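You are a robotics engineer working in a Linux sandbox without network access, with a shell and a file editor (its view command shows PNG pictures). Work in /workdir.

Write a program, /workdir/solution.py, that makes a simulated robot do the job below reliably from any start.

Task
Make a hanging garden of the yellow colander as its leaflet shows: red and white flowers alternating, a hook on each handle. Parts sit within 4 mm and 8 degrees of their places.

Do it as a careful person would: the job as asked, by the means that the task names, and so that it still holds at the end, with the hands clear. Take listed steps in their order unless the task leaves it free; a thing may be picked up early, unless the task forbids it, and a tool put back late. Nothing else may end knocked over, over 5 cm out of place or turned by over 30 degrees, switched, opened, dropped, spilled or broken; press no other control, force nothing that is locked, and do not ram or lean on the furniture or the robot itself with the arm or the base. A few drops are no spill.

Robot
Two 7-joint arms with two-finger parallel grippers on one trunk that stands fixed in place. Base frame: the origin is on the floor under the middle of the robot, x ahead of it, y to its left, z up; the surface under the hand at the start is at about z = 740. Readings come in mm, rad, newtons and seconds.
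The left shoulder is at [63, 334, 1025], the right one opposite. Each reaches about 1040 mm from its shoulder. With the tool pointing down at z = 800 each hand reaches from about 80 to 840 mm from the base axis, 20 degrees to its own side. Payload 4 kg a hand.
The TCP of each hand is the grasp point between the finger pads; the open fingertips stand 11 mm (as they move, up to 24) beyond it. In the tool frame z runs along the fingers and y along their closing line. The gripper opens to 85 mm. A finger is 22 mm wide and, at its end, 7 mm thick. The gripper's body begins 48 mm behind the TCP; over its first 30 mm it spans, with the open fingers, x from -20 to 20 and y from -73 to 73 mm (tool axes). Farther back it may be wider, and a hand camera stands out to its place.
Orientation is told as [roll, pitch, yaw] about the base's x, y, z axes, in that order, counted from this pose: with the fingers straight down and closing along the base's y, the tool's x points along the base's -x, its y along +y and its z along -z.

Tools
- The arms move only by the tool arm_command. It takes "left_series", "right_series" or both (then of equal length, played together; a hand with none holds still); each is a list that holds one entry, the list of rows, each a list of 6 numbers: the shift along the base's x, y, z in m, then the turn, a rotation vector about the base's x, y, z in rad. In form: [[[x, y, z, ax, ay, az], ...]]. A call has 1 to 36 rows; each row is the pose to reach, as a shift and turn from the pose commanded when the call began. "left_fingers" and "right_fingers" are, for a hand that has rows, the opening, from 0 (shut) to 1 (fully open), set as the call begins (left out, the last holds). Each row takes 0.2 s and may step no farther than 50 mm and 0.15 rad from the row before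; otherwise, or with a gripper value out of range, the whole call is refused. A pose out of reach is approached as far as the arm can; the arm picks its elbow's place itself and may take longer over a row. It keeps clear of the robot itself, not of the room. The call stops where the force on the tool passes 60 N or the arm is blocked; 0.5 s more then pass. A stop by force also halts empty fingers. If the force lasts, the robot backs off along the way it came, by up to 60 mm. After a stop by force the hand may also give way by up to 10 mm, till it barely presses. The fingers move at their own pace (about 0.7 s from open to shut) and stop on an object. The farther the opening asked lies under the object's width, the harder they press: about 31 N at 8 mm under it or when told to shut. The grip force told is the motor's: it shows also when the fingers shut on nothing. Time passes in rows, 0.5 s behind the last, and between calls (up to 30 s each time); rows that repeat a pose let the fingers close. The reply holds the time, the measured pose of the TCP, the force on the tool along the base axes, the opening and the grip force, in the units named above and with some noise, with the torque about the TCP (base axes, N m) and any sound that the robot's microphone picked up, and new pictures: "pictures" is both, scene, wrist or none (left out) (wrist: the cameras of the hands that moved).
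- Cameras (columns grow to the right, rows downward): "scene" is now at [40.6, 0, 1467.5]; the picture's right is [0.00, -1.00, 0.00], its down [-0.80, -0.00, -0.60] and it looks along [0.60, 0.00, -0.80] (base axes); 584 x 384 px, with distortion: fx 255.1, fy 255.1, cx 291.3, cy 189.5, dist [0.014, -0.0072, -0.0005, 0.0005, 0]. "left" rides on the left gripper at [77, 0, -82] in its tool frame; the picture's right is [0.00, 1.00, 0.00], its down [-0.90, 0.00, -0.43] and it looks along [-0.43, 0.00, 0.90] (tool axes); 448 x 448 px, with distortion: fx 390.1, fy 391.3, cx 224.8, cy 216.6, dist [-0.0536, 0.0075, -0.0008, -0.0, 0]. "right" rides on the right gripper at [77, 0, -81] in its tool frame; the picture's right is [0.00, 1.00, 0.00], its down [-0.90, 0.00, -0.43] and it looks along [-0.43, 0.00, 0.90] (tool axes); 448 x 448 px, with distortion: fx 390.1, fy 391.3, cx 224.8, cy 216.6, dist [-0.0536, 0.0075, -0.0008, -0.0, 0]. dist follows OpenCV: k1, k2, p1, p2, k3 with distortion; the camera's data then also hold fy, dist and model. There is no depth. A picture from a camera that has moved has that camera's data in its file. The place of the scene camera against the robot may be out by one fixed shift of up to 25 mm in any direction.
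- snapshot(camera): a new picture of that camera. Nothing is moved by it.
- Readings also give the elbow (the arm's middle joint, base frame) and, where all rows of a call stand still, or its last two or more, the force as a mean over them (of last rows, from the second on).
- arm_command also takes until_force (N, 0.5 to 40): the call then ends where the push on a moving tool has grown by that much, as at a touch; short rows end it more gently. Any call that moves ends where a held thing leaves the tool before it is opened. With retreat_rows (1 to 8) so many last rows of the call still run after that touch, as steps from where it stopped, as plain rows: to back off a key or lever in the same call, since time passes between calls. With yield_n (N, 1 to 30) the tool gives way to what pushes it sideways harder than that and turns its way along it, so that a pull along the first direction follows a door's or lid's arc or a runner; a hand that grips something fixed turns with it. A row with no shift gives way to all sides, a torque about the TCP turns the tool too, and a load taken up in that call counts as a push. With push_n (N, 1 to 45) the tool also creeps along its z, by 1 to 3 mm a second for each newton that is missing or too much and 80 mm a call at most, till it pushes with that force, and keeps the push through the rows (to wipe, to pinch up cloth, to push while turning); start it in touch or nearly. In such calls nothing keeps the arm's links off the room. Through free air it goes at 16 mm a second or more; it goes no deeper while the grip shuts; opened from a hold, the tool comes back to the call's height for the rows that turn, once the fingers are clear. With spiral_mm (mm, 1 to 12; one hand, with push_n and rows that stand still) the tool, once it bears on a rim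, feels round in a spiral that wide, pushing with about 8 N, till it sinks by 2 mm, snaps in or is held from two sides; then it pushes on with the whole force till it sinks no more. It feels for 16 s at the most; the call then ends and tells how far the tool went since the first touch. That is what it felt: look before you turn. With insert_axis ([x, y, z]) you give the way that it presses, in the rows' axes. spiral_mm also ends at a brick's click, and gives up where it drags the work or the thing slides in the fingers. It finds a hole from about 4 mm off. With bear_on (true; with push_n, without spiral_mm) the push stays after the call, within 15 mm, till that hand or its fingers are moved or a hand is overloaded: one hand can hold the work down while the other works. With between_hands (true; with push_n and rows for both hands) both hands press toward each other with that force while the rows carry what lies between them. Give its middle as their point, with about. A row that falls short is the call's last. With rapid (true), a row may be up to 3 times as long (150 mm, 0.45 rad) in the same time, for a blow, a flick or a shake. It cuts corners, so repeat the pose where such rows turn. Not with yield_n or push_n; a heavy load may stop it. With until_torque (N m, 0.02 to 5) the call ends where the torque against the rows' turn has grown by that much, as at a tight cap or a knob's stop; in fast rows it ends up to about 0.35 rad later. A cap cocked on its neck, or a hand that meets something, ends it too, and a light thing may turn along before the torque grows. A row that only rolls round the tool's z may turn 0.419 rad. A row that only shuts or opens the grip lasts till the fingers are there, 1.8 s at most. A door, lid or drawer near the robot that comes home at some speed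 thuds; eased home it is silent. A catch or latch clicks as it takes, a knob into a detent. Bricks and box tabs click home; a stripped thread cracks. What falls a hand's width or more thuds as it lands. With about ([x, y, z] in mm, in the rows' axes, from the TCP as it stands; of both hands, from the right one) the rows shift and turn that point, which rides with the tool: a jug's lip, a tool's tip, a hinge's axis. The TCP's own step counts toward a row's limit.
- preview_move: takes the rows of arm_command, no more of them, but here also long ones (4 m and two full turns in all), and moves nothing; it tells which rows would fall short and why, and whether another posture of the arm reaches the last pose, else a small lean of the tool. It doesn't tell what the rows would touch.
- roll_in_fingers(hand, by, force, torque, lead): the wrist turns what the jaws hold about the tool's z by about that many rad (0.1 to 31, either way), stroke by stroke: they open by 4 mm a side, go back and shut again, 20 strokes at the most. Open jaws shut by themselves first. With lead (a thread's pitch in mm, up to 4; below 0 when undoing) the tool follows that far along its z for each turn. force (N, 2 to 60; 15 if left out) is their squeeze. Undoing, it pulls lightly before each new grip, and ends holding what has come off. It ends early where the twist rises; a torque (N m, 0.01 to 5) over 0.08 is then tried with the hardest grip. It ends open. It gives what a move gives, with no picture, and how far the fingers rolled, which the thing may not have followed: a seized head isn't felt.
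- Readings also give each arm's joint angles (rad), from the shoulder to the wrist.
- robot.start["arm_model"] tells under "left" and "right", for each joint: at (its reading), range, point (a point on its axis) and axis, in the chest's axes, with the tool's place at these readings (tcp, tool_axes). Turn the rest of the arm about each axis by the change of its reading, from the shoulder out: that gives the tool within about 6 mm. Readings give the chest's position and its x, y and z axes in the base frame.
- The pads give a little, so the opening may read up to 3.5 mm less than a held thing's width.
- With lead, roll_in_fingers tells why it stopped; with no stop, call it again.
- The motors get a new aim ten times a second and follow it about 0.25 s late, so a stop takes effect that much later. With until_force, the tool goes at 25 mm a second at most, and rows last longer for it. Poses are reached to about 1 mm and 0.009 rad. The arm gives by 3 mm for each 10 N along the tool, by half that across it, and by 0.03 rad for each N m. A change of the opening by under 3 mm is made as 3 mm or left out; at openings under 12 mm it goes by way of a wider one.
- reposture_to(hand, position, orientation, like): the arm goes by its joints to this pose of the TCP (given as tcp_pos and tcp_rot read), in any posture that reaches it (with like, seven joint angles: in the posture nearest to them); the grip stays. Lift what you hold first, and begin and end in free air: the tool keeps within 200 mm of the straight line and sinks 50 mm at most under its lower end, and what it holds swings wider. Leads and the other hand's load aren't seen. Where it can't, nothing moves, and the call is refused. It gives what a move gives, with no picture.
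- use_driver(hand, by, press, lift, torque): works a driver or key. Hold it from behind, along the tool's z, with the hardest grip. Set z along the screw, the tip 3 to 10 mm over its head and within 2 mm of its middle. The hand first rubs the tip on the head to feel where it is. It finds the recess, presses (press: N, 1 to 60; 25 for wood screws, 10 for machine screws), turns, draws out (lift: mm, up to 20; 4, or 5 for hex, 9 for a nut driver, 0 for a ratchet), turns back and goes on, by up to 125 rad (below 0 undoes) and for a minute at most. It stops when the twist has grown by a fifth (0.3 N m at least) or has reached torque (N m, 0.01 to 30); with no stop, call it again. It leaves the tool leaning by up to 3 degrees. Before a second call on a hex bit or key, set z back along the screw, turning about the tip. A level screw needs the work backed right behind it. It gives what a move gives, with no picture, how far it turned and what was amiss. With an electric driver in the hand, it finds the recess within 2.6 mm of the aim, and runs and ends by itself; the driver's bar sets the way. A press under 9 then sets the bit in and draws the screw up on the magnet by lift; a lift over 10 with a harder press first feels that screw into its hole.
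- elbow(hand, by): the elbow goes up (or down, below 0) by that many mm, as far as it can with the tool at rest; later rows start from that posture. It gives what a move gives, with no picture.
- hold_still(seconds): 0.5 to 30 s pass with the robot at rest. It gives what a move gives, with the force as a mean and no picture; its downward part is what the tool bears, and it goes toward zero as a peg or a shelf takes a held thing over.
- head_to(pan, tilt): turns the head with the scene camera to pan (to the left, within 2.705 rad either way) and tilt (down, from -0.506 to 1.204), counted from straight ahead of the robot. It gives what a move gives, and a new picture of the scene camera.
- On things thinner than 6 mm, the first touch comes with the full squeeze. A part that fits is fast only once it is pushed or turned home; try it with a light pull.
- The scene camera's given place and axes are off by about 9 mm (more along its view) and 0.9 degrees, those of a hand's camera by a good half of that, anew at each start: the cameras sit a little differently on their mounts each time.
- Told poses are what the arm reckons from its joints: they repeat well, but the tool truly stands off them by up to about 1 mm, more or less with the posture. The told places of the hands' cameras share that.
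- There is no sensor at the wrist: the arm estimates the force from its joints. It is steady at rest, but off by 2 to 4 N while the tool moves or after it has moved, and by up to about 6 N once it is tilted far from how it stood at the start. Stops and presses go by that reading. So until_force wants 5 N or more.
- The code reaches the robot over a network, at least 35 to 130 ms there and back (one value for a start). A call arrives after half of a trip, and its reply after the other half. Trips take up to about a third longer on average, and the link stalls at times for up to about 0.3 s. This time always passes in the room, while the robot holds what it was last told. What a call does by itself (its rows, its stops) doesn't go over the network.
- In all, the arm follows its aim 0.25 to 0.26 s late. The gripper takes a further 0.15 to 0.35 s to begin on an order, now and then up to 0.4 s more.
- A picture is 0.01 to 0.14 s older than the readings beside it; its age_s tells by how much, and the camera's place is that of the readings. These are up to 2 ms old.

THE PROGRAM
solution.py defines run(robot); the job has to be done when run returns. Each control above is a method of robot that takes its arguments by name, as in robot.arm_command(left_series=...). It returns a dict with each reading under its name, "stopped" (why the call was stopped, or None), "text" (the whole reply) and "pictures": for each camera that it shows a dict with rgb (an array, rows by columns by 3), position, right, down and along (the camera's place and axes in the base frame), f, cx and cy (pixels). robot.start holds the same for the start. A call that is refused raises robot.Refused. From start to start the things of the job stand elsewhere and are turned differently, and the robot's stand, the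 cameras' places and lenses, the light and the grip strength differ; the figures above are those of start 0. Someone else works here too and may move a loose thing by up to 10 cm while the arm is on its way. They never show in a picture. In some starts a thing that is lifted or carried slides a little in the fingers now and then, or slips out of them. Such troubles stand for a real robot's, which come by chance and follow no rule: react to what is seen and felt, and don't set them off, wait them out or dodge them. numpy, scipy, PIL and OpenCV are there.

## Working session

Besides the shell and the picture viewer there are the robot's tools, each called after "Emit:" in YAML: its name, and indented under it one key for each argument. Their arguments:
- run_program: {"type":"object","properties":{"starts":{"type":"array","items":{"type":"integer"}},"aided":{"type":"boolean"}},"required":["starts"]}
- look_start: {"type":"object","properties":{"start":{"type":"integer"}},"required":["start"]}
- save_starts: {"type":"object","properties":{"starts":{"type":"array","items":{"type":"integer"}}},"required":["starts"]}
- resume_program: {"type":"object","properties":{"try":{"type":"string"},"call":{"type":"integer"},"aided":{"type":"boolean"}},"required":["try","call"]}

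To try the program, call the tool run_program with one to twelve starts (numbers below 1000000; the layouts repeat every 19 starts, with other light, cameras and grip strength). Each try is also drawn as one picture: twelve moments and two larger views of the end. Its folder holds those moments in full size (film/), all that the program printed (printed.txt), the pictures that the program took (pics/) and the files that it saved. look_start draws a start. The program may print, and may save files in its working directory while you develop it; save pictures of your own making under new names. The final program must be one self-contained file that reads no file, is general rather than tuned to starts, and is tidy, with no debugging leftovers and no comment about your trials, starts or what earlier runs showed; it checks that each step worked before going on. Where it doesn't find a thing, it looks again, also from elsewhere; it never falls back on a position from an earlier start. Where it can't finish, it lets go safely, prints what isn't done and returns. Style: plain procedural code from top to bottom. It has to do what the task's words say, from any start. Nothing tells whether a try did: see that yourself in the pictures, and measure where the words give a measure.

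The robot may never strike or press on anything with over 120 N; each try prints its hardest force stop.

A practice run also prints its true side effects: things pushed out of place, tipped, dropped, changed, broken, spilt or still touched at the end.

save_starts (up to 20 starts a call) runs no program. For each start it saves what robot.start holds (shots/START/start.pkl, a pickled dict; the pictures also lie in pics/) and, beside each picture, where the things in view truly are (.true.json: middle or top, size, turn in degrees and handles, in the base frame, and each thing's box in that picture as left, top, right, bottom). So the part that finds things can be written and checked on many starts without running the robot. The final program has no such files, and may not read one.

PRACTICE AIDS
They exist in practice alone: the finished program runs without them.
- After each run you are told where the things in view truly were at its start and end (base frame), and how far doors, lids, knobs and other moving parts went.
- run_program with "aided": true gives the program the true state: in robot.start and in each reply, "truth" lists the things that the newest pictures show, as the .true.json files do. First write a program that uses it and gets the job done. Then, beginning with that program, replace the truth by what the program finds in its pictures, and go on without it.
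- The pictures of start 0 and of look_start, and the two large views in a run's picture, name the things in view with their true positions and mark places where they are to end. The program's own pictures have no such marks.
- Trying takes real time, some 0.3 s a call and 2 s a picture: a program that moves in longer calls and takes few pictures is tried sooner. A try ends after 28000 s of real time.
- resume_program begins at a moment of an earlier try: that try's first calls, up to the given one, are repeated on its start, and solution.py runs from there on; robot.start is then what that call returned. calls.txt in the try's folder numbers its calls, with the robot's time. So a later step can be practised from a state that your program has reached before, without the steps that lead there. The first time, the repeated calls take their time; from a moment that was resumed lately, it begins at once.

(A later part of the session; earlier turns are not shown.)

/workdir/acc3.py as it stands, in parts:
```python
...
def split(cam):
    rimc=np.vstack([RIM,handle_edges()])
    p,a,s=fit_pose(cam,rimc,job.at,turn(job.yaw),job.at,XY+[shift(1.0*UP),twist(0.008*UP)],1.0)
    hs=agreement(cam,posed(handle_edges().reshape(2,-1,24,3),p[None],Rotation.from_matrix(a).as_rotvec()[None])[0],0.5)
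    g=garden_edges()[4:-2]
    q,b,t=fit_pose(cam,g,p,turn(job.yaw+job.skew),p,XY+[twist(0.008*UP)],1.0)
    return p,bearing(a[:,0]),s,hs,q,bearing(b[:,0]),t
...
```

Emit:
run_program:
  starts: [181,182,183,184,185,186,187,188,189,190,191,192]

```text
start 181: the program ran to its end; ended at 1146 s after 687 calls; force stops 0; side effects: none; picture: runs/081_start181/film.png
truly, at the start (base frame, mm): yellow colander middle [525.0, -62.0, 805.0], turned -180.0 degrees; blue cup stopper middle [462.0, 189.0, 756.0], turned -86.0 degrees; cork pot disc middle [811.0, 294.0, 751.0], turned 81.0 degrees; clay watering cup middle [558.0, 404.0, 780.0], turned -52.0 degrees; round drain pad middle [729.0, 49.0, 750.0], turned -70.0 degrees; white flower plug middle [664.0, -608.0, 788.0], turned 140.0 degrees; red flower plug middle [481.0, -244.0, 788.0], turned 99.0 degrees; little clay pot middle [516.0, -629.0, 767.0], turned 93.0 degrees; white flower plug middle [331.0, -315.0, 788.0], turned 147.0 degrees; little clay pot middle [591.0, -236.0, 767.0], turned -113.0 degrees; red flower plug middle [631.0, -400.0, 788.0], turned -105.0 degrees; little clay pot middle [460.0, -510.0, 767.0], turned 141.0 degrees; large steel hook middle [734.0, -283.0, 770.0], turned -103.0 degrees; little clay pot middle [545.0, -374.0, 767.0], turned 66.0 degrees; red flower plug middle [757.0, -543.0, 788.0], turned -103.0 degrees; little clay pot middle [754.0, -626.0, 767.0], turned 1.0 degrees
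truly, at the end (base frame, mm): yellow colander middle [523.0, -62.0, 805.0], turned -180.0 degrees; blue cup stopper middle [521.0, -63.0, 911.0], turned -107.0 degrees; cork pot disc middle [522.0, -63.0, 875.0], turned 60.0 degrees; clay watering cup middle [522.0, -62.0, 864.0], turned -151.0 degrees; white flower plug middle [589.0, -102.0, 882.0], turned 103.0 degrees; red flower plug middle [455.0, -24.0, 882.0], turned 61.0 degrees; little clay pot middle [589.0, -102.0, 857.0], turned 73.0 degrees; white flower plug middle [456.0, -101.0, 882.0], turned 98.0 degrees; little clay pot middle [456.0, -24.0, 857.0], turned 136.0 degrees; red flower plug middle [523.0, -140.0, 882.0], turned -26.0 degrees; little clay pot middle [522.0, -140.0, 857.0], turned -119.0 degrees; large steel hook middle [386.0, -61.0, 845.0], turned -180.0 degrees; little clay pot middle [522.0, 15.0, 857.0], turned -177.0 degrees; red flower plug middle [590.0, -23.0, 882.0], turned -51.0 degrees; little clay pot middle [455.0, -102.0, 857.0], turned 79.0 degrees; little clay pot middle [590.0, -24.0, 857.0], turned -40.0 degrees
The hanging garden is finished.

start 182: the program ran to its end; ended at 1210 s after 757 calls; force stops 0; side effects: cp plant3 broken; picture: runs/081_start182/film.png
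truly, at the start (base frame, mm): yellow colander middle [474.0, 114.0, 805.0], turned 175.0 degrees; blue cup stopper middle [759.0, 601.0, 756.0], turned 86.0 degrees; cork pot disc middle [479.0, 401.0, 751.0], turned -12.0 degrees; clay watering cup middle [761.0, 430.0, 780.0], turned -130.0 degrees; round drain pad middle [689.0, 318.0, 750.0], turned 138.0 degrees; white flower plug middle [837.0, -352.0, 788.0], turned 145.0 degrees; red flower plug middle [480.0, -493.0, 788.0], turned -23.0 degrees; little clay pot middle [428.0, -321.0, 767.0], turned 98.0 degrees; white flower plug middle [723.0, -294.0, 788.0], turned 68.0 degrees; little clay pot middle [544.0, -97.0, 767.0], turned -67.0 degrees; red flower plug middle [588.0, -449.0, 788.0], turned -2.0 degrees; little clay pot middle [374.0, -73.0, 767.0], turned -28.0 degrees; large steel hook middle [696.0, -123.0, 770.0], turned -82.0 degrees; little clay pot middle [566.0, -354.0, 767.0], turned 106.0 degrees; red flower plug middle [533.0, -255.0, 788.0], turned -66.0 degrees; little clay pot middle [811.0, -246.0, 767.0], turned -128.0 degrees
truly, at the end (base frame, mm): yellow colander middle [471.0, 113.0, 805.0], turned 174.0 degrees; blue cup stopper middle [469.0, 114.0, 911.0], turned 36.0 degrees; cork pot disc middle [471.0, 114.0, 875.0], turned -65.0 degrees; clay watering cup middle [471.0, 114.0, 864.0], turned -175.0 degrees; white flower plug middle [542.0, 146.0, 882.0], turned -146.0 degrees; red flower plug middle [534.0, 69.0, 882.0], turned 112.0 degrees; little clay pot middle [410.0, 159.0, 857.0], turned 79.0 degrees; white flower plug middle [410.0, 158.0, 882.0], turned 48.0 degrees; little clay pot middle [542.0, 145.0, 857.0], turned -16.0 degrees; red flower plug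 middle [400.0, 82.0, 882.0], turned 39.0 degrees; little clay pot middle [479.0, 190.0, 857.0], turned -44.0 degrees; large steel hook middle [335.0, 126.0, 845.0], turned 173.0 degrees; little clay pot middle [401.0, 82.0, 857.0], turned 173.0 degrees; red flower plug middle [478.0, 191.0, 882.0], turned 54.0 degrees; little clay pot middle [465.0, 38.0, 857.0], turned -60.0 degrees; little clay pot middle [535.0, 69.0, 857.0], turned 138.0 degrees
The hanging garden is finished.

start 183: the program ran to its end; ended at 1092 s after 671 calls; force stops 0; side effects: none; picture: runs/081_start183/film.png
truly, at the start (base frame, mm): yellow colander middle [544.0, -33.0, 805.0], turned -90.0 degrees; blue cup stopper middle [754.0, 174.0, 756.0], turned 9.0 degrees; cork pot disc middle [432.0, 281.0, 751.0], turned 174.0 degrees; clay watering cup middle [735.0, 409.0, 780.0], turned 178.0 degrees; round drain pad middle [753.0, 290.0, 750.0], turned -14.0 degrees; white flower plug middle [889.0, -385.0, 788.0], turned 39.0 degrees; red flower plug middle [393.0, -401.0, 788.0], turned -24.0 degrees; little clay pot middle [370.0, -549.0, 767.0], turned -58.0 degrees; white flower plug middle [482.0, -504.0, 788.0], turned 152.0 degrees; little clay pot middle [669.0, -483.0, 767.0], turned 143.0 degrees; red flower plug middle [718.0, -186.0, 788.0], turned 77.0 degrees; little clay pot middle [455.0, -294.0, 767.0], turned -134.0 degrees; large steel hook middle [759.0, -408.0, 770.0], turned -92.0 degrees; little clay pot middle [651.0, -302.0, 767.0], turned -91.0 degrees; red flower plug middle [680.0, -619.0, 788.0], turned 52.0 degrees; little clay pot middle [486.0, -613.0, 767.0], turned 175.0 degrees
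truly, at the end (base frame, mm): yellow colander middle [544.0, -33.0, 805.0], turned -90.0 degrees; blue cup stopper middle [546.0, -35.0, 911.0], turned -1.0 degrees; cork pot disc middle [545.0, -34.0, 875.0], turned -150.0 degrees; clay watering cup middle [545.0, -34.0, 864.0], turned 129.0 degrees; white flower plug middle [468.0, -36.0, 882.0], turned 34.0 degrees; red flower plug middle [508.0, -101.0, 882.0], turned 15.0 degrees; little clay pot middle [506.0, 32.0, 857.0], turned -68.0 degrees; white flower plug middle [584.0, 32.0, 882.0], turned -170.0 degrees; little clay pot middle [622.0, -35.0, 857.0], turned 130.0 degrees; red flower plug middle [622.0, -35.0, 882.0], turned 29.0 degrees; little clay pot middle [584.0, -102.0, 857.0], turned -34.0 degrees; large steel hook middle [544.0, 102.0, 845.0], turned 89.0 degrees; little clay pot middle [583.0, 32.0, 857.0], turned -32.0 degrees; red flower plug middle [506.0, 31.0, 882.0], turned 41.0 degrees; little clay pot middle [467.0, -35.0, 857.0], turned -128.0 degrees; little clay pot middle [507.0, -101.0, 857.0], turned -46.0 degrees
The hanging garden is finished.

start 184: the program ran to its end; ended at 1111 s after 690 calls; force stops 0; side effects: none; picture: runs/081_start184/film.png
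truly, at the start (base frame, mm): yellow colander middle [588.0, -21.0, 805.0], turned -77.0 degrees; blue cup stopper middle [842.0, 270.0, 756.0], turned -118.0 degrees; cork pot disc middle [557.0, 298.0, 751.0], turned 89.0 degrees; clay watering cup middle [743.0, 300.0, 780.0], turned -100.0 degrees; round drain pad middle [784.0, 441.0, 750.0], turned -36.0 degrees; white flower plug middle [783.0, -515.0, 788.0], turned -173.0 degrees; red flower plug middle [847.0, -341.0, 788.0], turned 18.0 degrees; little clay pot middle [522.0, -541.0, 767.0], turned 171.0 degrees; white flower plug middle [416.0, -454.0, 788.0], turned 146.0 degrees; little clay pot middle [560.0, -292.0, 767.0], turned -91.0 degrees; red flower plug middle [521.0, -411.0, 788.0], turned -25.0 degrees; little clay pot middle [395.0, -338.0, 767.0], turned -99.0 degrees; large steel hook middle [762.0, -318.0, 770.0], turned -90.0 degrees; little clay pot middle [703.0, -234.0, 767.0], turned 174.0 degrees; red flower plug middle [630.0, -372.0, 788.0], turned -88.0 degrees; little clay pot middle [601.0, -527.0, 767.0], turned -90.0 degrees
truly, at the end (base frame, mm): yellow colander middle [588.0, -21.0, 805.0], turned -77.0 degrees; blue cup stopper middle [590.0, -22.0, 911.0], turned -118.0 degrees; cork pot disc middle [589.0, -21.0, 875.0], turned 44.0 degrees; clay watering cup middle [590.0, -21.0, 864.0], turned -130.0 degrees; white flower plug middle [643.0, -78.0, 882.0], turned -85.0 degrees; red flower plug middle [535.0, 34.0, 882.0], turned -15.0 degrees; little clay pot middle [535.0, 35.0, 857.0], turned 154.0 degrees; white flower plug middle [611.0, 53.0, 882.0], turned -85.0 degrees; little clay pot middle [642.0, -77.0, 857.0], turned -155.0 degrees; red flower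 plug middle [665.0, -3.0, 882.0], turned 45.0 degrees; little clay pot middle [568.0, -96.0, 857.0], turned -40.0 degrees; large steel hook middle [621.0, -153.0, 845.0], turned -76.0 degrees; little clay pot middle [611.0, 54.0, 857.0], turned -106.0 degrees; red flower plug middle [569.0, -97.0, 882.0], turned -28.0 degrees; little clay pot middle [664.0, -3.0, 857.0], turned -52.0 degrees; little clay pot middle [516.0, -41.0, 857.0], turned -26.0 degrees
The hanging garden is finished.

start 185: the program ran to its end; ended at 1106 s after 695 calls; force stops 0; side effects: none; picture: runs/081_start185/film.png
truly, at the start (base frame, mm): yellow colander middle [547.0, 20.0, 805.0], turned 157.0 degrees; blue cup stopper middle [746.0, 312.0, 756.0], turned 39.0 degrees; cork pot disc middle [450.0, 348.0, 751.0], turned 105.0 degrees; clay watering cup middle [717.0, 398.0, 780.0], turned 44.0 degrees; round drain pad middle [920.0, 374.0, 750.0], turned -57.0 degrees; white flower plug middle [585.0, -509.0, 788.0], turned -178.0 degrees; red flower plug middle [502.0, -313.0, 788.0], turned -80.0 degrees; little clay pot middle [397.0, -322.0, 767.0], turned 147.0 degrees; white flower plug middle [636.0, -297.0, 788.0], turned -141.0 degrees; little clay pot middle [830.0, -477.0, 767.0], turned -12.0 degrees; red flower plug middle [924.0, -330.0, 788.0], turned -39.0 degrees; little clay pot middle [493.0, -197.0, 767.0], turned -102.0 degrees; large steel hook middle [768.0, -281.0, 770.0], turned -96.0 degrees; little clay pot middle [684.0, -214.0, 767.0], turned -88.0 degrees; red flower plug middle [494.0, -462.0, 788.0], turned 28.0 degrees; little clay pot middle [383.0, -428.0, 767.0], turned -97.0 degrees
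truly, at the end (base frame, mm): yellow colander middle [542.0, 25.0, 805.0], turned 157.0 degrees; blue cup stopper middle [543.0, 24.0, 911.0], turned 9.0 degrees; cork pot disc middle [542.0, 24.0, 875.0], turned 97.0 degrees; clay watering cup middle [542.0, 23.0, 864.0], turned 4.0 degrees; white flower plug middle [619.0, 32.0, 882.0], turned -110.0 degrees; red flower plug middle [572.0, 94.0, 882.0], turned 32.0 degrees; little clay pot middle [588.0, -39.0, 857.0], turned -106.0 degrees; white flower plug middle [512.0, -48.0, 882.0], turned -91.0 degrees; little clay pot middle [618.0, 32.0, 857.0], turned 10.0 degrees; red flower plug middle [466.0, 13.0, 882.0], turned -33.0 degrees; little clay pot middle [572.0, 94.0, 857.0], turned -20.0 degrees; large steel hook middle [415.0, 79.0, 845.0], turned 157.0 degrees; little clay pot middle [511.0, -48.0, 857.0], turned -58.0 degrees; red flower plug middle [588.0, -39.0, 882.0], turned 155.0 degrees; little clay pot middle [496.0, 85.0, 857.0], turned -115.0 degrees; little clay pot middle [465.0, 13.0, 857.0], turned -128.0 degrees
The hanging garden is finished.

start 186: the program ran to its end; ended at 1461 s after 831 calls; force stops 0; side effects: none; picture: runs/081_start186/film.png
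truly, at the start (base frame, mm): yellow colander middle [528.0, -10.0, 805.0], turned -178.0 degrees; blue cup stopper middle [647.0, 284.0, 756.0], turned -152.0 degrees; cork pot disc middle [432.0, 315.0, 751.0], turned 65.0 degrees; clay watering cup middle [740.0, 301.0, 780.0], turned -18.0 degrees; round drain pad middle [771.0, 441.0, 750.0], turned 166.0 degrees; white flower plug middle [849.0, -383.0, 788.0], turned -64.0 degrees; red flower plug middle [391.0, -256.0, 788.0], turned -177.0 degrees; little clay pot middle [546.0, -338.0, 767.0], turned -111.0 degrees; white flower plug middle [306.0, -242.0, 788.0], turned -157.0 degrees; little clay pot middle [552.0, -192.0, 767.0], turned -67.0 degrees; red flower plug middle [601.0, -520.0, 788.0], turned -28.0 degrees; little clay pot middle [631.0, -384.0, 767.0], turned -1.0 degrees; large steel hook middle [783.0, -319.0, 770.0], turned -93.0 degrees; little clay pot middle [542.0, -422.0, 767.0], turned 86.0 degrees; red flower plug middle [650.0, -248.0, 788.0], turned -145.0 degrees; little clay pot middle [313.0, -440.0, 767.0], turned -116.0 degrees
truly, at the end (base frame, mm): yellow colander middle [528.0, -10.0, 805.0], turned -178.0 degrees; blue cup stopper middle [528.0, -12.0, 911.0], turned 165.0 degrees; cork pot disc middle [527.0, -10.0, 875.0], turned 2.0 degrees; clay watering cup middle [528.0, -11.0, 864.0], turned -58.0 degrees; white flower plug middle [525.0, 65.0, 882.0], turned -105.0 degrees; red flower plug middle [532.0, -89.0, 882.0], turned -67.0 degrees; little clay pot middle [531.0, -89.0, 857.0], turned -29.0 degrees; white flower plug middle [463.0, -53.0, 882.0], turned -51.0 degrees; little clay pot middle [596.0, -47.0, 857.0], turned -167.0 degrees; red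 flower plug middle [592.0, 30.0, 882.0], turned 22.0 degrees; little clay pot middle [525.0, 65.0, 857.0], turned 114.0 degrees; large steel hook middle [392.0, -16.0, 845.0], turned -177.0 degrees; little clay pot middle [459.0, 25.0, 857.0], turned 118.0 degrees; red flower plug middle [459.0, 24.0, 882.0], turned -165.0 degrees; little clay pot middle [462.0, -53.0, 857.0], turned -136.0 degrees; little clay pot middle [592.0, 31.0, 857.0], turned 3.0 degrees
The hanging garden is finished.

start 187: the program ran to its end; ended at 1397 s after 817 calls; force stops 0; side effects: none; picture: runs/081_start187/film.png
truly, at the start (base frame, mm): yellow colander middle [506.0, 252.0, 805.0], turned -8.0 degrees; blue cup stopper middle [720.0, 427.0, 756.0], turned -107.0 degrees; cork pot disc middle [546.0, 545.0, 751.0], turned 89.0 degrees; clay watering cup middle [717.0, 258.0, 780.0], turned 64.0 degrees; round drain pad middle [714.0, 350.0, 750.0], turned 95.0 degrees; white flower plug middle [639.0, -340.0, 788.0], turned 14.0 degrees; red flower plug middle [582.0, -97.0, 788.0], turned 0.0 degrees; little clay pot middle [511.0, -178.0, 767.0], turned -139.0 degrees; white flower plug middle [744.0, -388.0, 788.0], turned -175.0 degrees; little clay pot middle [550.0, 6.0, 767.0], turned -78.0 degrees; red flower plug middle [736.0, -193.0, 788.0], turned 103.0 degrees; little clay pot middle [709.0, -51.0, 767.0], turned -110.0 degrees; large steel hook middle [831.0, -120.0, 770.0], turned -66.0 degrees; little clay pot middle [619.0, -171.0, 767.0], turned 168.0 degrees; red flower plug middle [439.0, -62.0, 788.0], turned -140.0 degrees; little clay pot middle [700.0, 33.0, 767.0], turned 80.0 degrees
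truly, at the end (base frame, mm): yellow colander middle [520.0, 196.0, 805.0], turned -8.0 degrees; blue cup stopper middle [522.0, 195.0, 911.0], turned -137.0 degrees; cork pot disc middle [520.0, 197.0, 875.0], turned 52.0 degrees; clay watering cup middle [521.0, 196.0, 864.0], turned 31.0 degrees; white flower plug middle [460.0, 243.0, 882.0], turned 25.0 degrees; red flower plug middle [580.0, 148.0, 882.0], turned 72.0 degrees; little clay pot middle [508.0, 119.0, 857.0], turned -88.0 degrees; white flower plug middle [509.0, 119.0, 882.0], turned -95.0 degrees; little clay pot middle [459.0, 244.0, 857.0], turned -176.0 degrees; red flower plug middle [532.0, 272.0, 882.0], turned 113.0 degrees; little clay pot middle [591.0, 224.0, 857.0], turned -53.0 degrees; large steel hook middle [384.0, 216.0, 845.0], turned 172.0 degrees; little clay pot middle [448.0, 168.0, 857.0], turned 128.0 degrees; red flower plug middle [448.0, 167.0, 882.0], turned -161.0 degrees; little clay pot middle [531.0, 273.0, 857.0], turned -158.0 degrees; little clay pot middle [580.0, 148.0, 857.0], turned -117.0 degrees
The hanging garden is finished.

start 188: the program ran to its end; ended at 1136 s after 702 calls; force stops 0; side effects: none; picture: runs/081_start188/film.png
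truly, at the start (base frame, mm): yellow colander middle [439.0, -29.0, 805.0], turned 178.0 degrees; blue cup stopper middle [697.0, 15.0, 756.0], turned -13.0 degrees; cork pot disc middle [514.0, 320.0, 751.0], turned 124.0 degrees; clay watering cup middle [815.0, 321.0, 780.0], turned 21.0 degrees; round drain pad middle [824.0, 414.0, 750.0], turned 39.0 degrees; white flower plug middle [833.0, -498.0, 788.0], turned 7.0 degrees; red flower plug middle [403.0, -467.0, 788.0], turned -116.0 degrees; little clay pot middle [551.0, -230.0, 767.0], turned -66.0 degrees; white flower plug middle [479.0, -538.0, 788.0], turned 170.0 degrees; little clay pot middle [561.0, -421.0, 767.0], turned -22.0 degrees; red flower plug middle [646.0, -445.0, 788.0], turned -155.0 degrees; little clay pot middle [451.0, -223.0, 767.0], turned -2.0 degrees; large steel hook middle [763.0, -307.0, 770.0], turned -101.0 degrees; little clay pot middle [888.0, -334.0, 767.0], turned -33.0 degrees; red flower plug middle [432.0, -363.0, 788.0], turned -68.0 degrees; little clay pot middle [644.0, -84.0, 767.0], turned -71.0 degrees
truly, at the end (base frame, mm): yellow colander middle [425.0, -18.0, 805.0], turned 176.0 degrees; blue cup stopper middle [426.0, -18.0, 911.0], turned -3.0 degrees; cork pot disc middle [425.0, -18.0, 875.0], turned 57.0 degrees; clay watering cup middle [425.0, -18.0, 864.0], turned -19.0 degrees; white flower plug middle [495.0, 16.0, 882.0], turned 85.0 degrees; red flower plug middle [489.0, -61.0, 882.0], turned 33.0 degrees; little clay pot middle [489.0, -62.0, 857.0], turned -123.0 degrees; white flower plug middle [360.0, 23.0, 882.0], turned 179.0 degrees; little clay pot middle [429.0, 58.0, 857.0], turned 99.0 degrees; red flower plug middle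 [430.0, 59.0, 882.0], turned -14.0 degrees; little clay pot middle [421.0, -96.0, 857.0], turned 35.0 degrees; large steel hook middle [288.0, -11.0, 845.0], turned 178.0 degrees; little clay pot middle [356.0, -54.0, 857.0], turned -24.0 degrees; red flower plug middle [357.0, -55.0, 882.0], turned -28.0 degrees; little clay pot middle [494.0, 16.0, 857.0], turned -20.0 degrees; little clay pot middle [360.0, 24.0, 857.0], turned 147.0 degrees
The hanging garden is finished.

start 189: the program ran to its end; ended at 1023 s after 655 calls; force stops 0; side effects: none; picture: runs/081_start189/film.png
truly, at the start (base frame, mm): yellow colander middle [625.0, -26.0, 805.0], turned -174.0 degrees; blue cup stopper middle [733.0, 375.0, 756.0], turned 166.0 degrees; cork pot disc middle [487.0, 265.0, 751.0], turned 77.0 degrees; clay watering cup middle [749.0, 156.0, 780.0], turned -90.0 degrees; round drain pad middle [821.0, 301.0, 750.0], turned 97.0 degrees; white flower plug middle [702.0, -532.0, 788.0], turned -118.0 degrees; red flower plug middle [856.0, -491.0, 788.0], turned 120.0 degrees; little clay pot middle [435.0, -353.0, 767.0], turned -30.0 degrees; white flower plug middle [359.0, -445.0, 788.0], turned 12.0 degrees; little clay pot middle [630.0, -306.0, 767.0], turned -84.0 degrees; red flower plug middle [591.0, -542.0, 788.0], turned 141.0 degrees; little clay pot middle [639.0, -445.0, 767.0], turned -173.0 degrees; large steel hook middle [744.0, -274.0, 770.0], turned -85.0 degrees; little clay pot middle [658.0, -212.0, 767.0], turned -96.0 degrees; red flower plug middle [859.0, -392.0, 788.0], turned 117.0 degrees; little clay pot middle [408.0, -236.0, 767.0], turned 44.0 degrees
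truly, at the end (base frame, mm): yellow colander middle [625.0, -26.0, 805.0], turned -174.0 degrees; blue cup stopper middle [627.0, -27.0, 911.0], turned 136.0 degrees; cork pot disc middle [626.0, -26.0, 875.0], turned 66.0 degrees; clay watering cup middle [626.0, -26.0, 864.0], turned -101.0 degrees; white flower plug middle [618.0, 50.0, 882.0], turned -129.0 degrees; red flower plug middle [556.0, 4.0, 882.0], turned 122.0 degrees; little clay pot middle [618.0, 51.0, 857.0], turned 78.0 degrees; white flower plug middle [565.0, -72.0, 882.0], turned 122.0 degrees; little clay pot middle [688.0, 20.0, 857.0], turned -54.0 degrees; red flower plug middle [689.0, 19.0, 882.0], turned 153.0 degrees; little clay pot middle [556.0, 5.0, 857.0], turned 170.0 degrees; large steel hook middle [489.0, -42.0, 845.0], turned -172.0 degrees; little clay pot middle [565.0, -73.0, 857.0], turned -87.0 degrees; red flower plug middle [635.0, -103.0, 882.0], turned -153.0 degrees; little clay pot middle [634.0, -103.0, 857.0], turned 105.0 degrees; little clay pot middle [696.0, -57.0, 857.0], turned 124.0 degrees
The hanging garden is finished.

start 190: the program ran to its end; ended at 1312 s after 770 calls; force stops 0; side effects: none; picture: runs/081_start190/film.png
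truly, at the start (base frame, mm): yellow colander middle [560.0, 18.0, 805.0], turned -88.0 degrees; blue cup stopper middle [830.0, 306.0, 756.0], turned 171.0 degrees; cork pot disc middle [450.0, 331.0, 751.0], turned 163.0 degrees; clay watering cup middle [900.0, 300.0, 780.0], turned 84.0 degrees; round drain pad middle [749.0, 377.0, 750.0], turned -85.0 degrees; white flower plug middle [686.0, -425.0, 788.0], turned -122.0 degrees; red flower plug middle [356.0, -323.0, 788.0], turned -10.0 degrees; little clay pot middle [471.0, -536.0, 767.0], turned -153.0 degrees; white flower plug middle [493.0, -325.0, 788.0], turned -171.0 degrees; little clay pot middle [586.0, -457.0, 767.0], turned 166.0 degrees; red flower plug middle [524.0, -229.0, 788.0], turned -61.0 degrees; little clay pot middle [601.0, -273.0, 767.0], turned -90.0 degrees; large steel hook middle [748.0, -278.0, 770.0], turned -72.0 degrees; little clay pot middle [628.0, -188.0, 767.0], turned 120.0 degrees; red flower plug middle [747.0, -12.0, 788.0], turned 85.0 degrees; little clay pot middle [574.0, -369.0, 767.0], turned 85.0 degrees
truly, at the end (base frame, mm): yellow colander middle [560.0, 18.0, 805.0], turned -88.0 degrees; blue cup stopper middle [562.0, 17.0, 911.0], turned 141.0 degrees; cork pot disc middle [561.0, 17.0, 875.0], turned 153.0 degrees; clay watering cup middle [561.0, 17.0, 864.0], turned 53.0 degrees; white flower plug middle [603.0, -47.0, 882.0], turned -5.0 degrees; red flower plug middle [519.0, 82.0, 882.0], turned -120.0 degrees; little clay pot middle [526.0, -52.0, 857.0], turned 154.0 degrees; white flower plug middle [597.0, 86.0, 882.0], turned -145.0 degrees; little clay pot middle [638.0, 20.0, 857.0], turned -174.0 degrees; red flower plug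 middle [639.0, 20.0, 882.0], turned -112.0 degrees; little clay pot middle [484.0, 15.0, 857.0], turned -70.0 degrees; large steel hook middle [565.0, -119.0, 845.0], turned -88.0 degrees; little clay pot middle [603.0, -48.0, 857.0], turned -178.0 degrees; red flower plug middle [526.0, -52.0, 882.0], turned 54.0 degrees; little clay pot middle [518.0, 82.0, 857.0], turned 43.0 degrees; little clay pot middle [596.0, 85.0, 857.0], turned 132.0 degrees
The hanging garden is finished.

start 191: the program ran to its end; ended at 1108 s after 691 calls; force stops 0; side effects: none; picture: runs/081_start191/film.png
truly, at the start (base frame, mm): yellow colander middle [546.0, 30.0, 805.0], turned -81.0 degrees; blue cup stopper middle [748.0, 36.0, 756.0], turned -25.0 degrees; cork pot disc middle [528.0, 359.0, 751.0], turned 104.0 degrees; clay watering cup middle [800.0, 347.0, 780.0], turned 60.0 degrees; round drain pad middle [890.0, 322.0, 750.0], turned -141.0 degrees; white flower plug middle [855.0, -310.0, 788.0], turned -58.0 degrees; red flower plug middle [431.0, -418.0, 788.0], turned -167.0 degrees; little clay pot middle [524.0, -198.0, 767.0], turned -85.0 degrees; white flower plug middle [450.0, -294.0, 788.0], turned -71.0 degrees; little clay pot middle [665.0, -516.0, 767.0], turned -43.0 degrees; red flower plug middle [576.0, -558.0, 788.0], turned -39.0 degrees; little clay pot middle [532.0, -311.0, 767.0], turned -78.0 degrees; large steel hook middle [756.0, -294.0, 770.0], turned -92.0 degrees; little clay pot middle [716.0, -184.0, 767.0], turned 51.0 degrees; red flower plug middle [628.0, -204.0, 788.0], turned 127.0 degrees; little clay pot middle [644.0, -293.0, 767.0], turned -97.0 degrees
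truly, at the end (base frame, mm): yellow colander middle [546.0, 30.0, 805.0], turned -81.0 degrees; blue cup stopper middle [546.0, 28.0, 911.0], turned -55.0 degrees; cork pot disc middle [546.0, 29.0, 875.0], turned 99.0 degrees; clay watering cup middle [546.0, 28.0, 864.0], turned 30.0 degrees; white flower plug middle [594.0, -32.0, 882.0], turned 52.0 degrees; red flower plug middle [498.0, 88.0, 882.0], turned 172.0 degrees; little clay pot middle [574.0, 100.0, 857.0], turned -19.0 degrees; white flower plug middle [470.0, 16.0, 882.0], turned -69.0 degrees; little clay pot middle [594.0, -32.0, 857.0], turned 74.0 degrees; red flower plug middle [519.0, -44.0, 882.0], turned 34.0 degrees; little clay pot middle [518.0, -44.0, 857.0], turned 0.0 degrees; large steel hook middle [528.0, 166.0, 846.0], turned 98.0 degrees; little clay pot middle [623.0, 40.0, 857.0], turned 49.0 degrees; red flower plug middle [623.0, 39.0, 882.0], turned 167.0 degrees; little clay pot middle [469.0, 16.0, 857.0], turned -118.0 degrees; little clay pot middle [497.0, 88.0, 857.0], turned -40.0 degrees
The hanging garden is finished.

start 192: the program ran to its end; ended at 1052 s after 660 calls; force stops 0; side effects: none; picture: runs/081_start192/film.png
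truly, at the start (base frame, mm): yellow colander middle [566.0, 83.0, 805.0], turned 4.0 degrees; blue cup stopper middle [671.0, 316.0, 756.0], turned -89.0 degrees; cork pot disc middle [499.0, 370.0, 751.0], turned 2.0 degrees; clay watering cup middle [888.0, 319.0, 780.0], turned -108.0 degrees; round drain pad middle [827.0, 526.0, 750.0], turned -179.0 degrees; white flower plug middle [654.0, -339.0, 788.0], turned 137.0 degrees; red flower plug middle [548.0, -366.0, 788.0], turned -162.0 degrees; little clay pot middle [600.0, -166.0, 767.0], turned -17.0 degrees; white flower plug middle [353.0, -61.0, 788.0], turned -79.0 degrees; little clay pot middle [345.0, -216.0, 767.0], turned -48.0 degrees; red flower plug middle [820.0, -426.0, 788.0], turned -103.0 degrees; little clay pot middle [451.0, -268.0, 767.0], turned -153.0 degrees; large steel hook middle [731.0, -251.0, 770.0], turned -81.0 degrees; little clay pot middle [699.0, -151.0, 767.0], turned -114.0 degrees; red flower plug middle [594.0, -257.0, 788.0], turned 113.0 degrees; little clay pot middle [847.0, -266.0, 767.0], turned 129.0 degrees
truly, at the end (base frame, mm): yellow colander middle [566.0, 83.0, 805.0], turned 4.0 degrees; blue cup stopper middle [567.0, 83.0, 911.0], turned -119.0 degrees; cork pot disc middle [566.0, 83.0, 875.0], turned -55.0 degrees; clay watering cup middle [567.0, 82.0, 864.0], turned -88.0 degrees; white flower plug middle [561.0, 159.0, 882.0], turned 105.0 degrees; red flower plug middle [573.0, 6.0, 882.0], turned -85.0 degrees; little clay pot middle [636.0, 49.0, 857.0], turned -114.0 degrees; white flower plug middle [504.0, 39.0, 882.0], turned -79.0 degrees; little clay pot middle [573.0, 5.0, 857.0], turned 45.0 degrees; red flower plug middle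 [497.0, 114.0, 882.0], turned -104.0 degrees; little clay pot middle [630.0, 126.0, 857.0], turned -123.0 degrees; large steel hook middle [429.0, 72.0, 845.0], turned -176.0 degrees; little clay pot middle [503.0, 38.0, 857.0], turned -126.0 degrees; red flower plug middle [630.0, 127.0, 882.0], turned -175.0 degrees; little clay pot middle [560.0, 160.0, 857.0], turned -121.0 degrees; little clay pot middle [496.0, 115.0, 857.0], turned -45.0 degrees
The hanging garden is finished.
```

View /workdir/runs/081_start182/film.png

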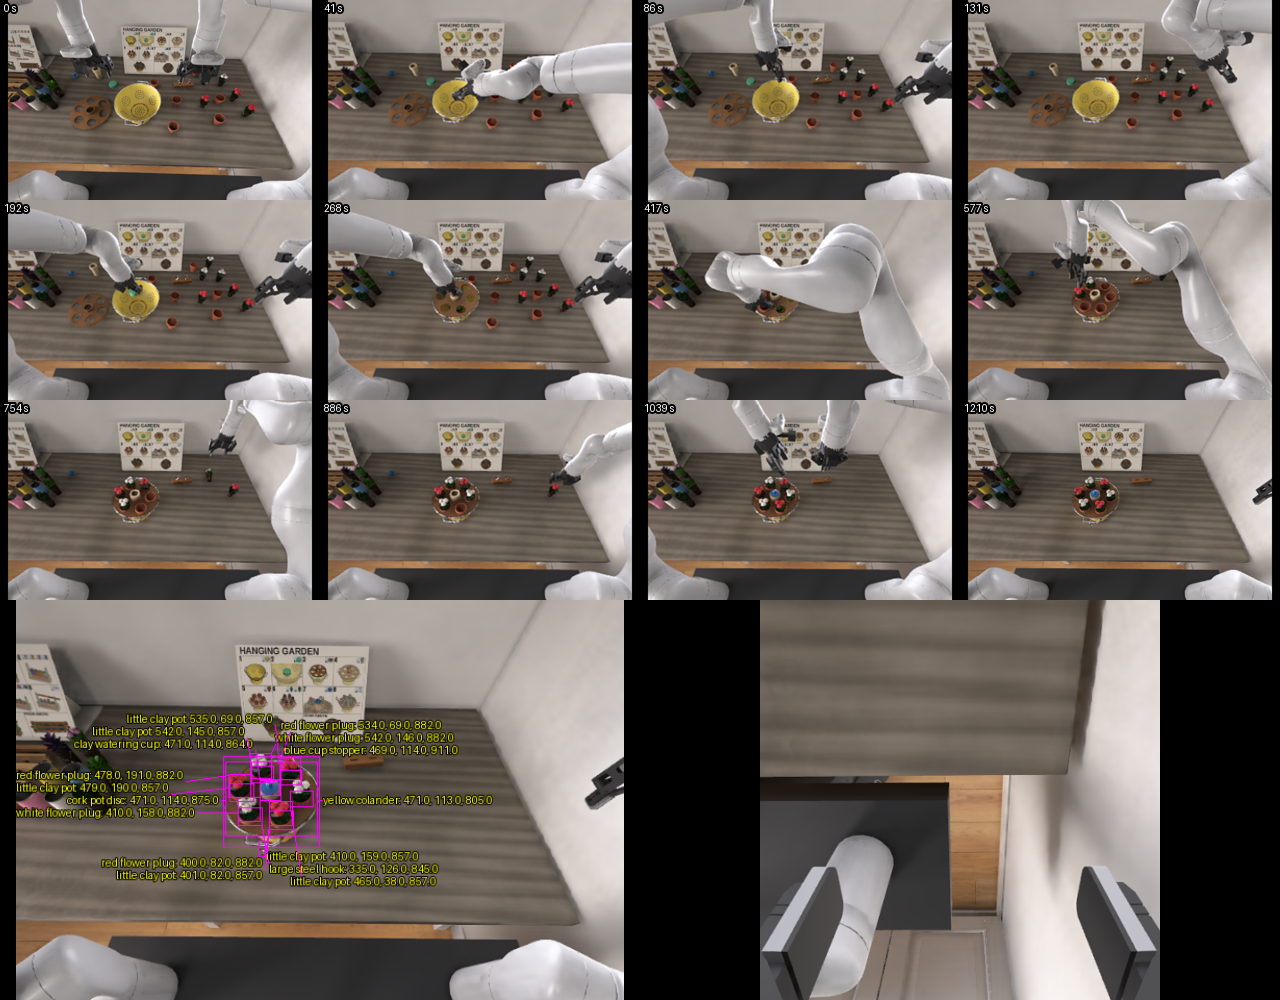

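```bash
cd /workdir && ls runs/081_start182/pics | grep png | tr '\n' ' '; echo; cat rng.py; cat ev.py | head -40; cat dev/d_parts.py | head -120
```

```text
000_left.png 000_right.png 000_scene.png 007_scene.png 010_right.png 014_right.png 019_right.png 024_right.png 029_right.png 034_right.png 039_scene.png 042_left.png 046_left.png 051_left.png 056_left.png 061_left.png 066_left.png 070_left.png 077_right.png 079_right.png 082_right.png 084_right.png 087_right.png 090_right.png 095_left.png 097_left.png 100_left.png 103_left.png 109_left.png 112_left.png 117_left.png 122_left.png 124_left.png 130_left.png 137_left.png 140_left.png 148_left.png 151_left.png 159_left.png 166_left.png 168_left.png 178_left.png 181_left.png 189_left.png 194_left.png 197_left.png 205_left.png 208_left.png 215_left.png 220_left.png 223_left.png 231_left.png 233_left.png 241_left.png 246_left.png 248_left.png 257_left.png 259_left.png 266_left.png 274_right.png 276_right.png 286_right.png 290_right.png 297_right.png 303_right.png 305_right.png 315_right.png 317_right.png 323_right.png 330_right.png 332_right.png 341_right.png 345_right.png 352_right.png 359_right.png 361_right.png 366_right.png 372_right.png 376_right.png 382_right.png 389_right.png 392_right.png 397_right.png 402_right.png 404_right.png 412_right.png 421_right.png 423_right.png 428_right.png 433_right.png 438_right.png 445_right.png 452_right.png 454_right.png 459_right.png 465_right.png 469_right.png 475_right.png 483_right.png 485_right.png 491_right.png 496_right.png 500_right.png 504_right.png 508_right.png 512_right.png 517_right.png 519_right.png 524_right.png 528_right.png 533_right.png 539_right.png 541_right.png 546_right.png 551_right.png 556_right.png 562_right.png 564_right.png 569_right.png 574_right.png 583_right.png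 588_right.png 590_right.png 595_right.png 600_right.png 603_right.png 609_right.png 616_right.png 618_right.png 624_right.png 629_right.png 631_right.png 637_right.png 646_left.png 648_left.png 658_left.png 661_left.png 667_left.png 675_left.png 686_right.png 708_left.png 710_left.png 719_right.png 723_right.png 734_right.png 743_left.png 754_right.png 774_left.png 776_left.png 785_right.png 789_right.png 799_right.png 802_right.png 807_left.png 809_left.png 
import glob,os,sys
from PIL import Image, ImageDraw
W=150; tiles=[]
for a in sys.argv[2:]:
    r,lo,hi=a.split(':')
    ps=sorted(glob.glob('runs/%s/pics/*.png'%r), key=lambda p:int(os.path.basename(p).split('_')[0]))
    tiles+=[(r,p) for p in ps if int(lo)<=int(os.path.basename(p).split('_')[0])<=int(hi)]
M=Image.new('RGB',(9*W,((len(tiles)+8)//9)*W))
for i,(r,p) in enumerate(tiles):
    im=Image.open(p).convert('RGB').resize((W,W),Image.LANCZOS); ImageDraw.Draw(im).text((2,2),r[-3:]+' '+os.path.basename(p)[:-4],fill=(255,255,0)); M.paste(im,((i%9)*W,(i//9)*W))
M.save(sys.argv[1]); print(len(tiles))
import glob,os,json,sys,numpy as np
from PIL import Image, ImageDraw
out=sys.argv[1]; W=165; rows=[]
for r in sys.argv[2:]:
    ps=sorted(glob.glob('runs/%s/pics/*.png'%r), key=lambda p:int(os.path.basename(p).split('_')[0]))
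    ps=[p for p in ps if 'scene' not in p and not os.path.basename(p).startswith('000')]
    J=[json.load(open(p[:-4]+'.json')) for p in ps]
    high=[j['position'][2]>1215 for j in J]
    n0=max(i for i in range(40) if high[i] and not any(high[i+1:i+6]))
    n0=min(i for i in range(15,45) if high[i] and not any(high[i+1:i+4]))
    ev=[i for i in range(n0+1,len(ps)) if high[i] and not high[i-1]]
    print(r,len(ps),[(os.path.basename(ps[i])[:-4],next((k for k in range(99) if i+k>=len(ps) or not high[i+k]))) for i in ev])
    if ev: rows.append((r,[ps[i] for i in ev]))
tiles=[(r,p) for r,l in rows for p in l]
M=Image.new('RGB',(8*W,((len(tiles)+7)//8)*W))
for i,(r,p) in enumerate(tiles):
    im=Image.open(p).convert('RGB').resize((W,W),Image.LANCZOS); ImageDraw.Draw(im).text((2,2),r[-3:]+' '+os.path.basename(p)[:-4],fill=(255,255,0)); M.paste(im,((i%8)*W,(i//8)*W))
M.save(out)


# ---------------------------------------------------------------- the parts, and finding them

def rectangle(half_length, half_width, height, middle=0.0):
    return lines(np.array([(middle + x * half_length, y * half_width, height)
                           for x, y in ((1, 1), (-1, 1), (-1, -1), (1, -1), (1, 1))]), 24)


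def thrice(points):
    return np.array([points @ turn(k * 2 * np.pi / 3).T for k in range(3)])


# Seen from above, a part has an outline of edges and a face of its tint, maybe beside darker spots.
# It is gripped at the height "grip" with the fingertips no lower than "low"; "jaws" are its width,
# the opening to come with and the opening to ask for. Its foot ends "seat" over the table.
HOLES = np.array([77.5 * level(np.pi / 6 + k * np.pi / 3) for k in range(6)])
FLOWER = dict(radius=25, height=96, period=2 * np.pi / 3, least=0.4, grip=70, low=55, jaws=(46, 64, 44), seat=94,
              outline=thrice(ring(12.1, 87, (11.7, 0), 42)[np.r_[-12:12]]),
              face=thrice(ring(6, 90, (12, 0), 8)).reshape(-1, 3),
              profile=[(13, 0), (19.5, 46), (23.5, 52), (23.5, 70), (20, 96)])
PLAIN = dict(period=0.0, dark=None, fallen=None, profile=None)
NEEDED = {"pad": 1, "disc": 1, "cup": 1, "pot": 6, "red": 3, "white": 3, "stopper": 1, "block": 1}
PARTS = {kind: SimpleNamespace(**dict(PLAIN, part=kind, **fields)) for kind, fields in {
    "pad": dict(radius=27, height=20, outline=np.array([ring(27, 20)]), least=0.45, face=ring(17, 20),
                tint=(-0.61, -0.10), spread=(0.3, 0.22), grip=13, low=5, jaws=(54, 72, 41), seat=32,
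                profile=[(27, 0), (27, 20)]),
    "disc": dict(radius=115, height=22, period=np.pi / 3, least=0.4,
                 outline=np.array([ring(114.7, 6.5), ring(26, 22), ring(20.7, 22)] + [ring(24.5, 6.5, at) for at in HOLES]),
                 face=np.vstack([ring(42, 6.5, count=12), ring(108, 6.5, count=12)]), tint=(0.25, -0.24),
                 spread=(0.13, 0.13), grip=18, low=9, jaws=(52, 72, 44), seat=124),
    "cup": dict(radius=25, height=80, outline=np.array([ring(25, 80), ring(15.8, 80)]), least=0.52, face=ring(20.3, 80),
                dark=ring(9, 80, count=8), tint=(0.03, -0.08), spread=(0.1, 0.14), grip=73, low=63, jaws=(50, 68, 41),
                seat=84, profile=[(19.5, 0), (19.5, 62), (25, 63), (25, 80)]),
    "pot": dict(radius=28, height=54, outline=np.array([ring(28.2, 54), ring(23.7, 54)]), least=0.45, face=ring(25, 54),
                tint=(0.5, -0.18), spread=(0.17, 0.14), grip=51, low=41, jaws=(55, 72, 46), seat=90,
                profile=[(17, 0), (23.5, 38), (28, 39), (28, 54)]),
    "red": dict(FLOWER, tint=(1.15, 0.26), spread=(0.45, 0.3)),
    "white": dict(FLOWER, tint=(-0.03, 0.04), spread=(0.14, 0.16), dark=thrice(ring(2, 74, (-20, 0), 3)).reshape(-1, 3)),
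    "stopper": dict(radius=24, height=33, outline=np.array([ring(23.3, 11), ring(7.8, 33)]), least=0.38, face=ring(15, 11),
                    tint=(-0.47, 0.42), spread=(0.3, 0.22), grip=25, low=14, jaws=(16, 40, 8), seat=155,
                    profile=[(15, 0), (23.3, 9), (22, 12), (8, 13), (8, 33)]),
    "block": dict(radius=67, height=57, period=np.pi, least=0.38, face=lattice(np.linspace(-55, 55, 8), [-11, 11], [24]),
                  outline=np.vstack([rectangle(65, 18, 24)] + [rectangle(13, 2.7, 24, slot)[::2] for slot in (32.5, -32.5)]),
                  tint=(0.3, -0.3), spread=(0.19, 0.25)),
}.items()}


def flanks(*corners):
    """Both flanks of a round part between pairs of (radius, height) corners."""
    return np.array([lines(np.array([(0, side * r, z) for r, z in pair]), 24)[0] for pair in corners for side in (1, -1)])


def arch(radius, height):
    return ring(radius, height, count=48)[None, 12:36]


def body_of(kind):
    """Points spread evenly over the side of a round part that stands at the origin."""
    radii, heights = np.transpose(PARTS[kind].profile)
    levels = np.linspace(0, heights[-1], int(heights[-1]) // 3 + 1)
    return np.vstack([ring(np.interp(z, heights, radii), z, count=17) for z in levels])


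def add_fallen(name, kind, tilt, held, outline, face, dark, least):
    """Enter a way in which a part comes to rest after a fall: tilted toward x, with its height "held" over the origin."""
    axes = Rotation.from_rotvec([0, tilt, 0]).as_matrix()
    foot = -np.array([held * np.sin(tilt), 0, (body_of(kind) @ axes.T)[:, 2].min()])
    body, outline, face, dark = (None if points is None else points @ axes.T + foot
                                 for points in (body_of(kind), outline, face, dark))
    grip = foot[2] + held * np.cos(tilt)
    PARTS[name] = SimpleNamespace(**dict(
        vars(PARTS[kind]), fallen=SimpleNamespace(tilt=tilt, body=body), period=2 * np.pi, height=body[:, 2].max(),
        outline=outline, face=face, dark=dark, least=least, grip=grip, low=max(grip - 13, 3)))


add_fallen("lying cup", "cup", 1.48, 70,
           np.vstack([flanks([(19.5, 2), (19.5, 60)], [(25, 63), (25, 80)]), arch(19, 0), arch(25, 80)]),
           lattice([-12], [-9, 0, 9], np.linspace(8, 72, 6)), lattice([0], [-30, 30], [10, 30, 50]), 0.47)
add_fallen("lying pot", "pot", 1.32, 44,
           np.vstack([flanks([(17, 0), (23.5, 38)], [(28, 41), (28, 54)]), arch(17, 0), arch(28, 54)]),
           lattice([-10], [-10, 0, 10], np.linspace(8, 48, 6)), None, 0.42)
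add_fallen("upturned pot", "pot", np.pi, 47, np.array([ring(17, 0), ring(28, 40)]),
           np.vstack([ring(11, 0, count=12), ring(23, 40, count=12)]), None, 0.5)
add_fallen("lying stopper", "stopper", 2.27, 10, np.array([ring(23.3, 9), ring(15, 0)]), ring(10, 0), None, 0.38)
PARTS["lying stopper"].jaws = (47, 64, 38)
BLOOMS = [ring(9.5, 0, (87, side * 11), 36)[:, [2, 1, 0]] - (7, 0, 0) for side in (1, -1)]
for colour in ("red", "white"):
    add_fallen("lying " + colour, colour, 1.38, 48,
               np.vstack([flanks([(13, 2), (19.5, 44)]), arch(13, 0), [BLOOMS[0][np.r_[-5:19]], BLOOMS[1][np.r_[-18:6]]]]),
               lattice([-8], [-14, -11, -8, 8, 11, 14], [84, 87, 90]), lattice([-12], [-9, 0, 9], [55, 65]), 0.3)
    PARTS["lying " + colour].jaws = (45, 64, 41)


def coloured(cam, kind):
    return (np.abs(cam.tint - PARTS[kind].tint) < PARTS[kind].spread).all(2)


def leafy(cam):
    return (cam.tint[..., 0] < -0.2) & (cam.tint[..., 1] < -0.3)


def standing(curves, poses, foot):
    """Curves at poses given as x, y and, where it matters, yaw."""
    return posed(curves, np.c_[poses[:, :2], np.full(len(poses), foot)], poses[:, 2:].sum(1)[:, None] * UP)


def find_things(kind, cam, foot):
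    """Things of a kind that rest at a height, picked by the tint of their face and fitted by their edges."""
    shape, mask = PARTS[kind], coloured(cam, kind)
    if kind.endswith("white"):
        reach = np.ones((int(26000 / (cam.at[2] - foot - 60)) | 1, 1))
        mask &= cv2.dilate(cv2.dilate(cv2.erode(leafy(cam).astype(np.uint8), None), reach), reach.T) > 0
    cell = 6.0 if shape.radius > 50 else 3.0
    spots = unproject(cam, np.vstack([np.argwhere(mask)[::5, ::-1], [[224, 224]]]), foot + shape.face[0, 2])[:, :2]
    spots = np.unique(np.round(spots[np.linalg.norm(spots - cam.at[:2], axis=1) < 900] / cell), axis=0) * cell
    poses = np.vstack([np.c_[spots - (turn(yaw) @ shape.face[0])[:2], np.full(len(spots), yaw)]
                       for yaw in np.arange(0, shape.period + 0.01, 0.8 / cell)])[:, :3 if shape.period else 2]

    def mean_at(image, points):
```

```bash
cd /workdir && cat > rng2.py <<'E'
import glob,os,sys
from PIL import Image, ImageDraw
W=260; N=5; tiles=[]
for a in sys.argv[2:]:
    r,lo,hi=a.split(':')
    ps=sorted(glob.glob('runs/%s/pics/*.png'%r), key=lambda p:int(os.path.basename(p).split('_')[0]))
    tiles+=[(r,p) for p in ps if int(lo)<=int(os.path.basename(p).split('_')[0])<=int(hi)]
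M=Image.new('RGB',(N*W,((len(tiles)+N-1)//N)*W))
for i,(r,p) in enumerate(tiles):
    im=Image.open(p).convert('RGB').resize((W,W),Image.LANCZOS); ImageDraw.Draw(im).text((2,2),r[-3:]+' '+os.path.basename(p)[:-4],fill=(255,255,0)); M.paste(im,((i%N)*W,(i//N)*W))
M.save(sys.argv[1]); print(len(tiles))
E
python rng2.py /tmp/a.png 081_start182:470:612; python ev.py /tmp/b.png 081_start182; cat runs/081_start182/pics/574_right.json | head -c 600
```

```text
30
081_start182 150 [('512_right', 1), ('533_right', 1), ('556_right', 1), ('583_right', 1), ('802_right', 1)]
{"position": [588.8, -311.0, 1109.7], "right": [0.002, -1.0, 0.0014], "down": [-0.7732, -0.0024, -0.6342], "along": [0.6342, 0.0002, -0.7732], "f": 390.1, "cx": 224.8, "cy": 216.6, "fy": 391.3, "dist": [-0.0536, 0.0075, -0.0008, -0.0, 0], "model": "radial", "age_s": 0.117}
```

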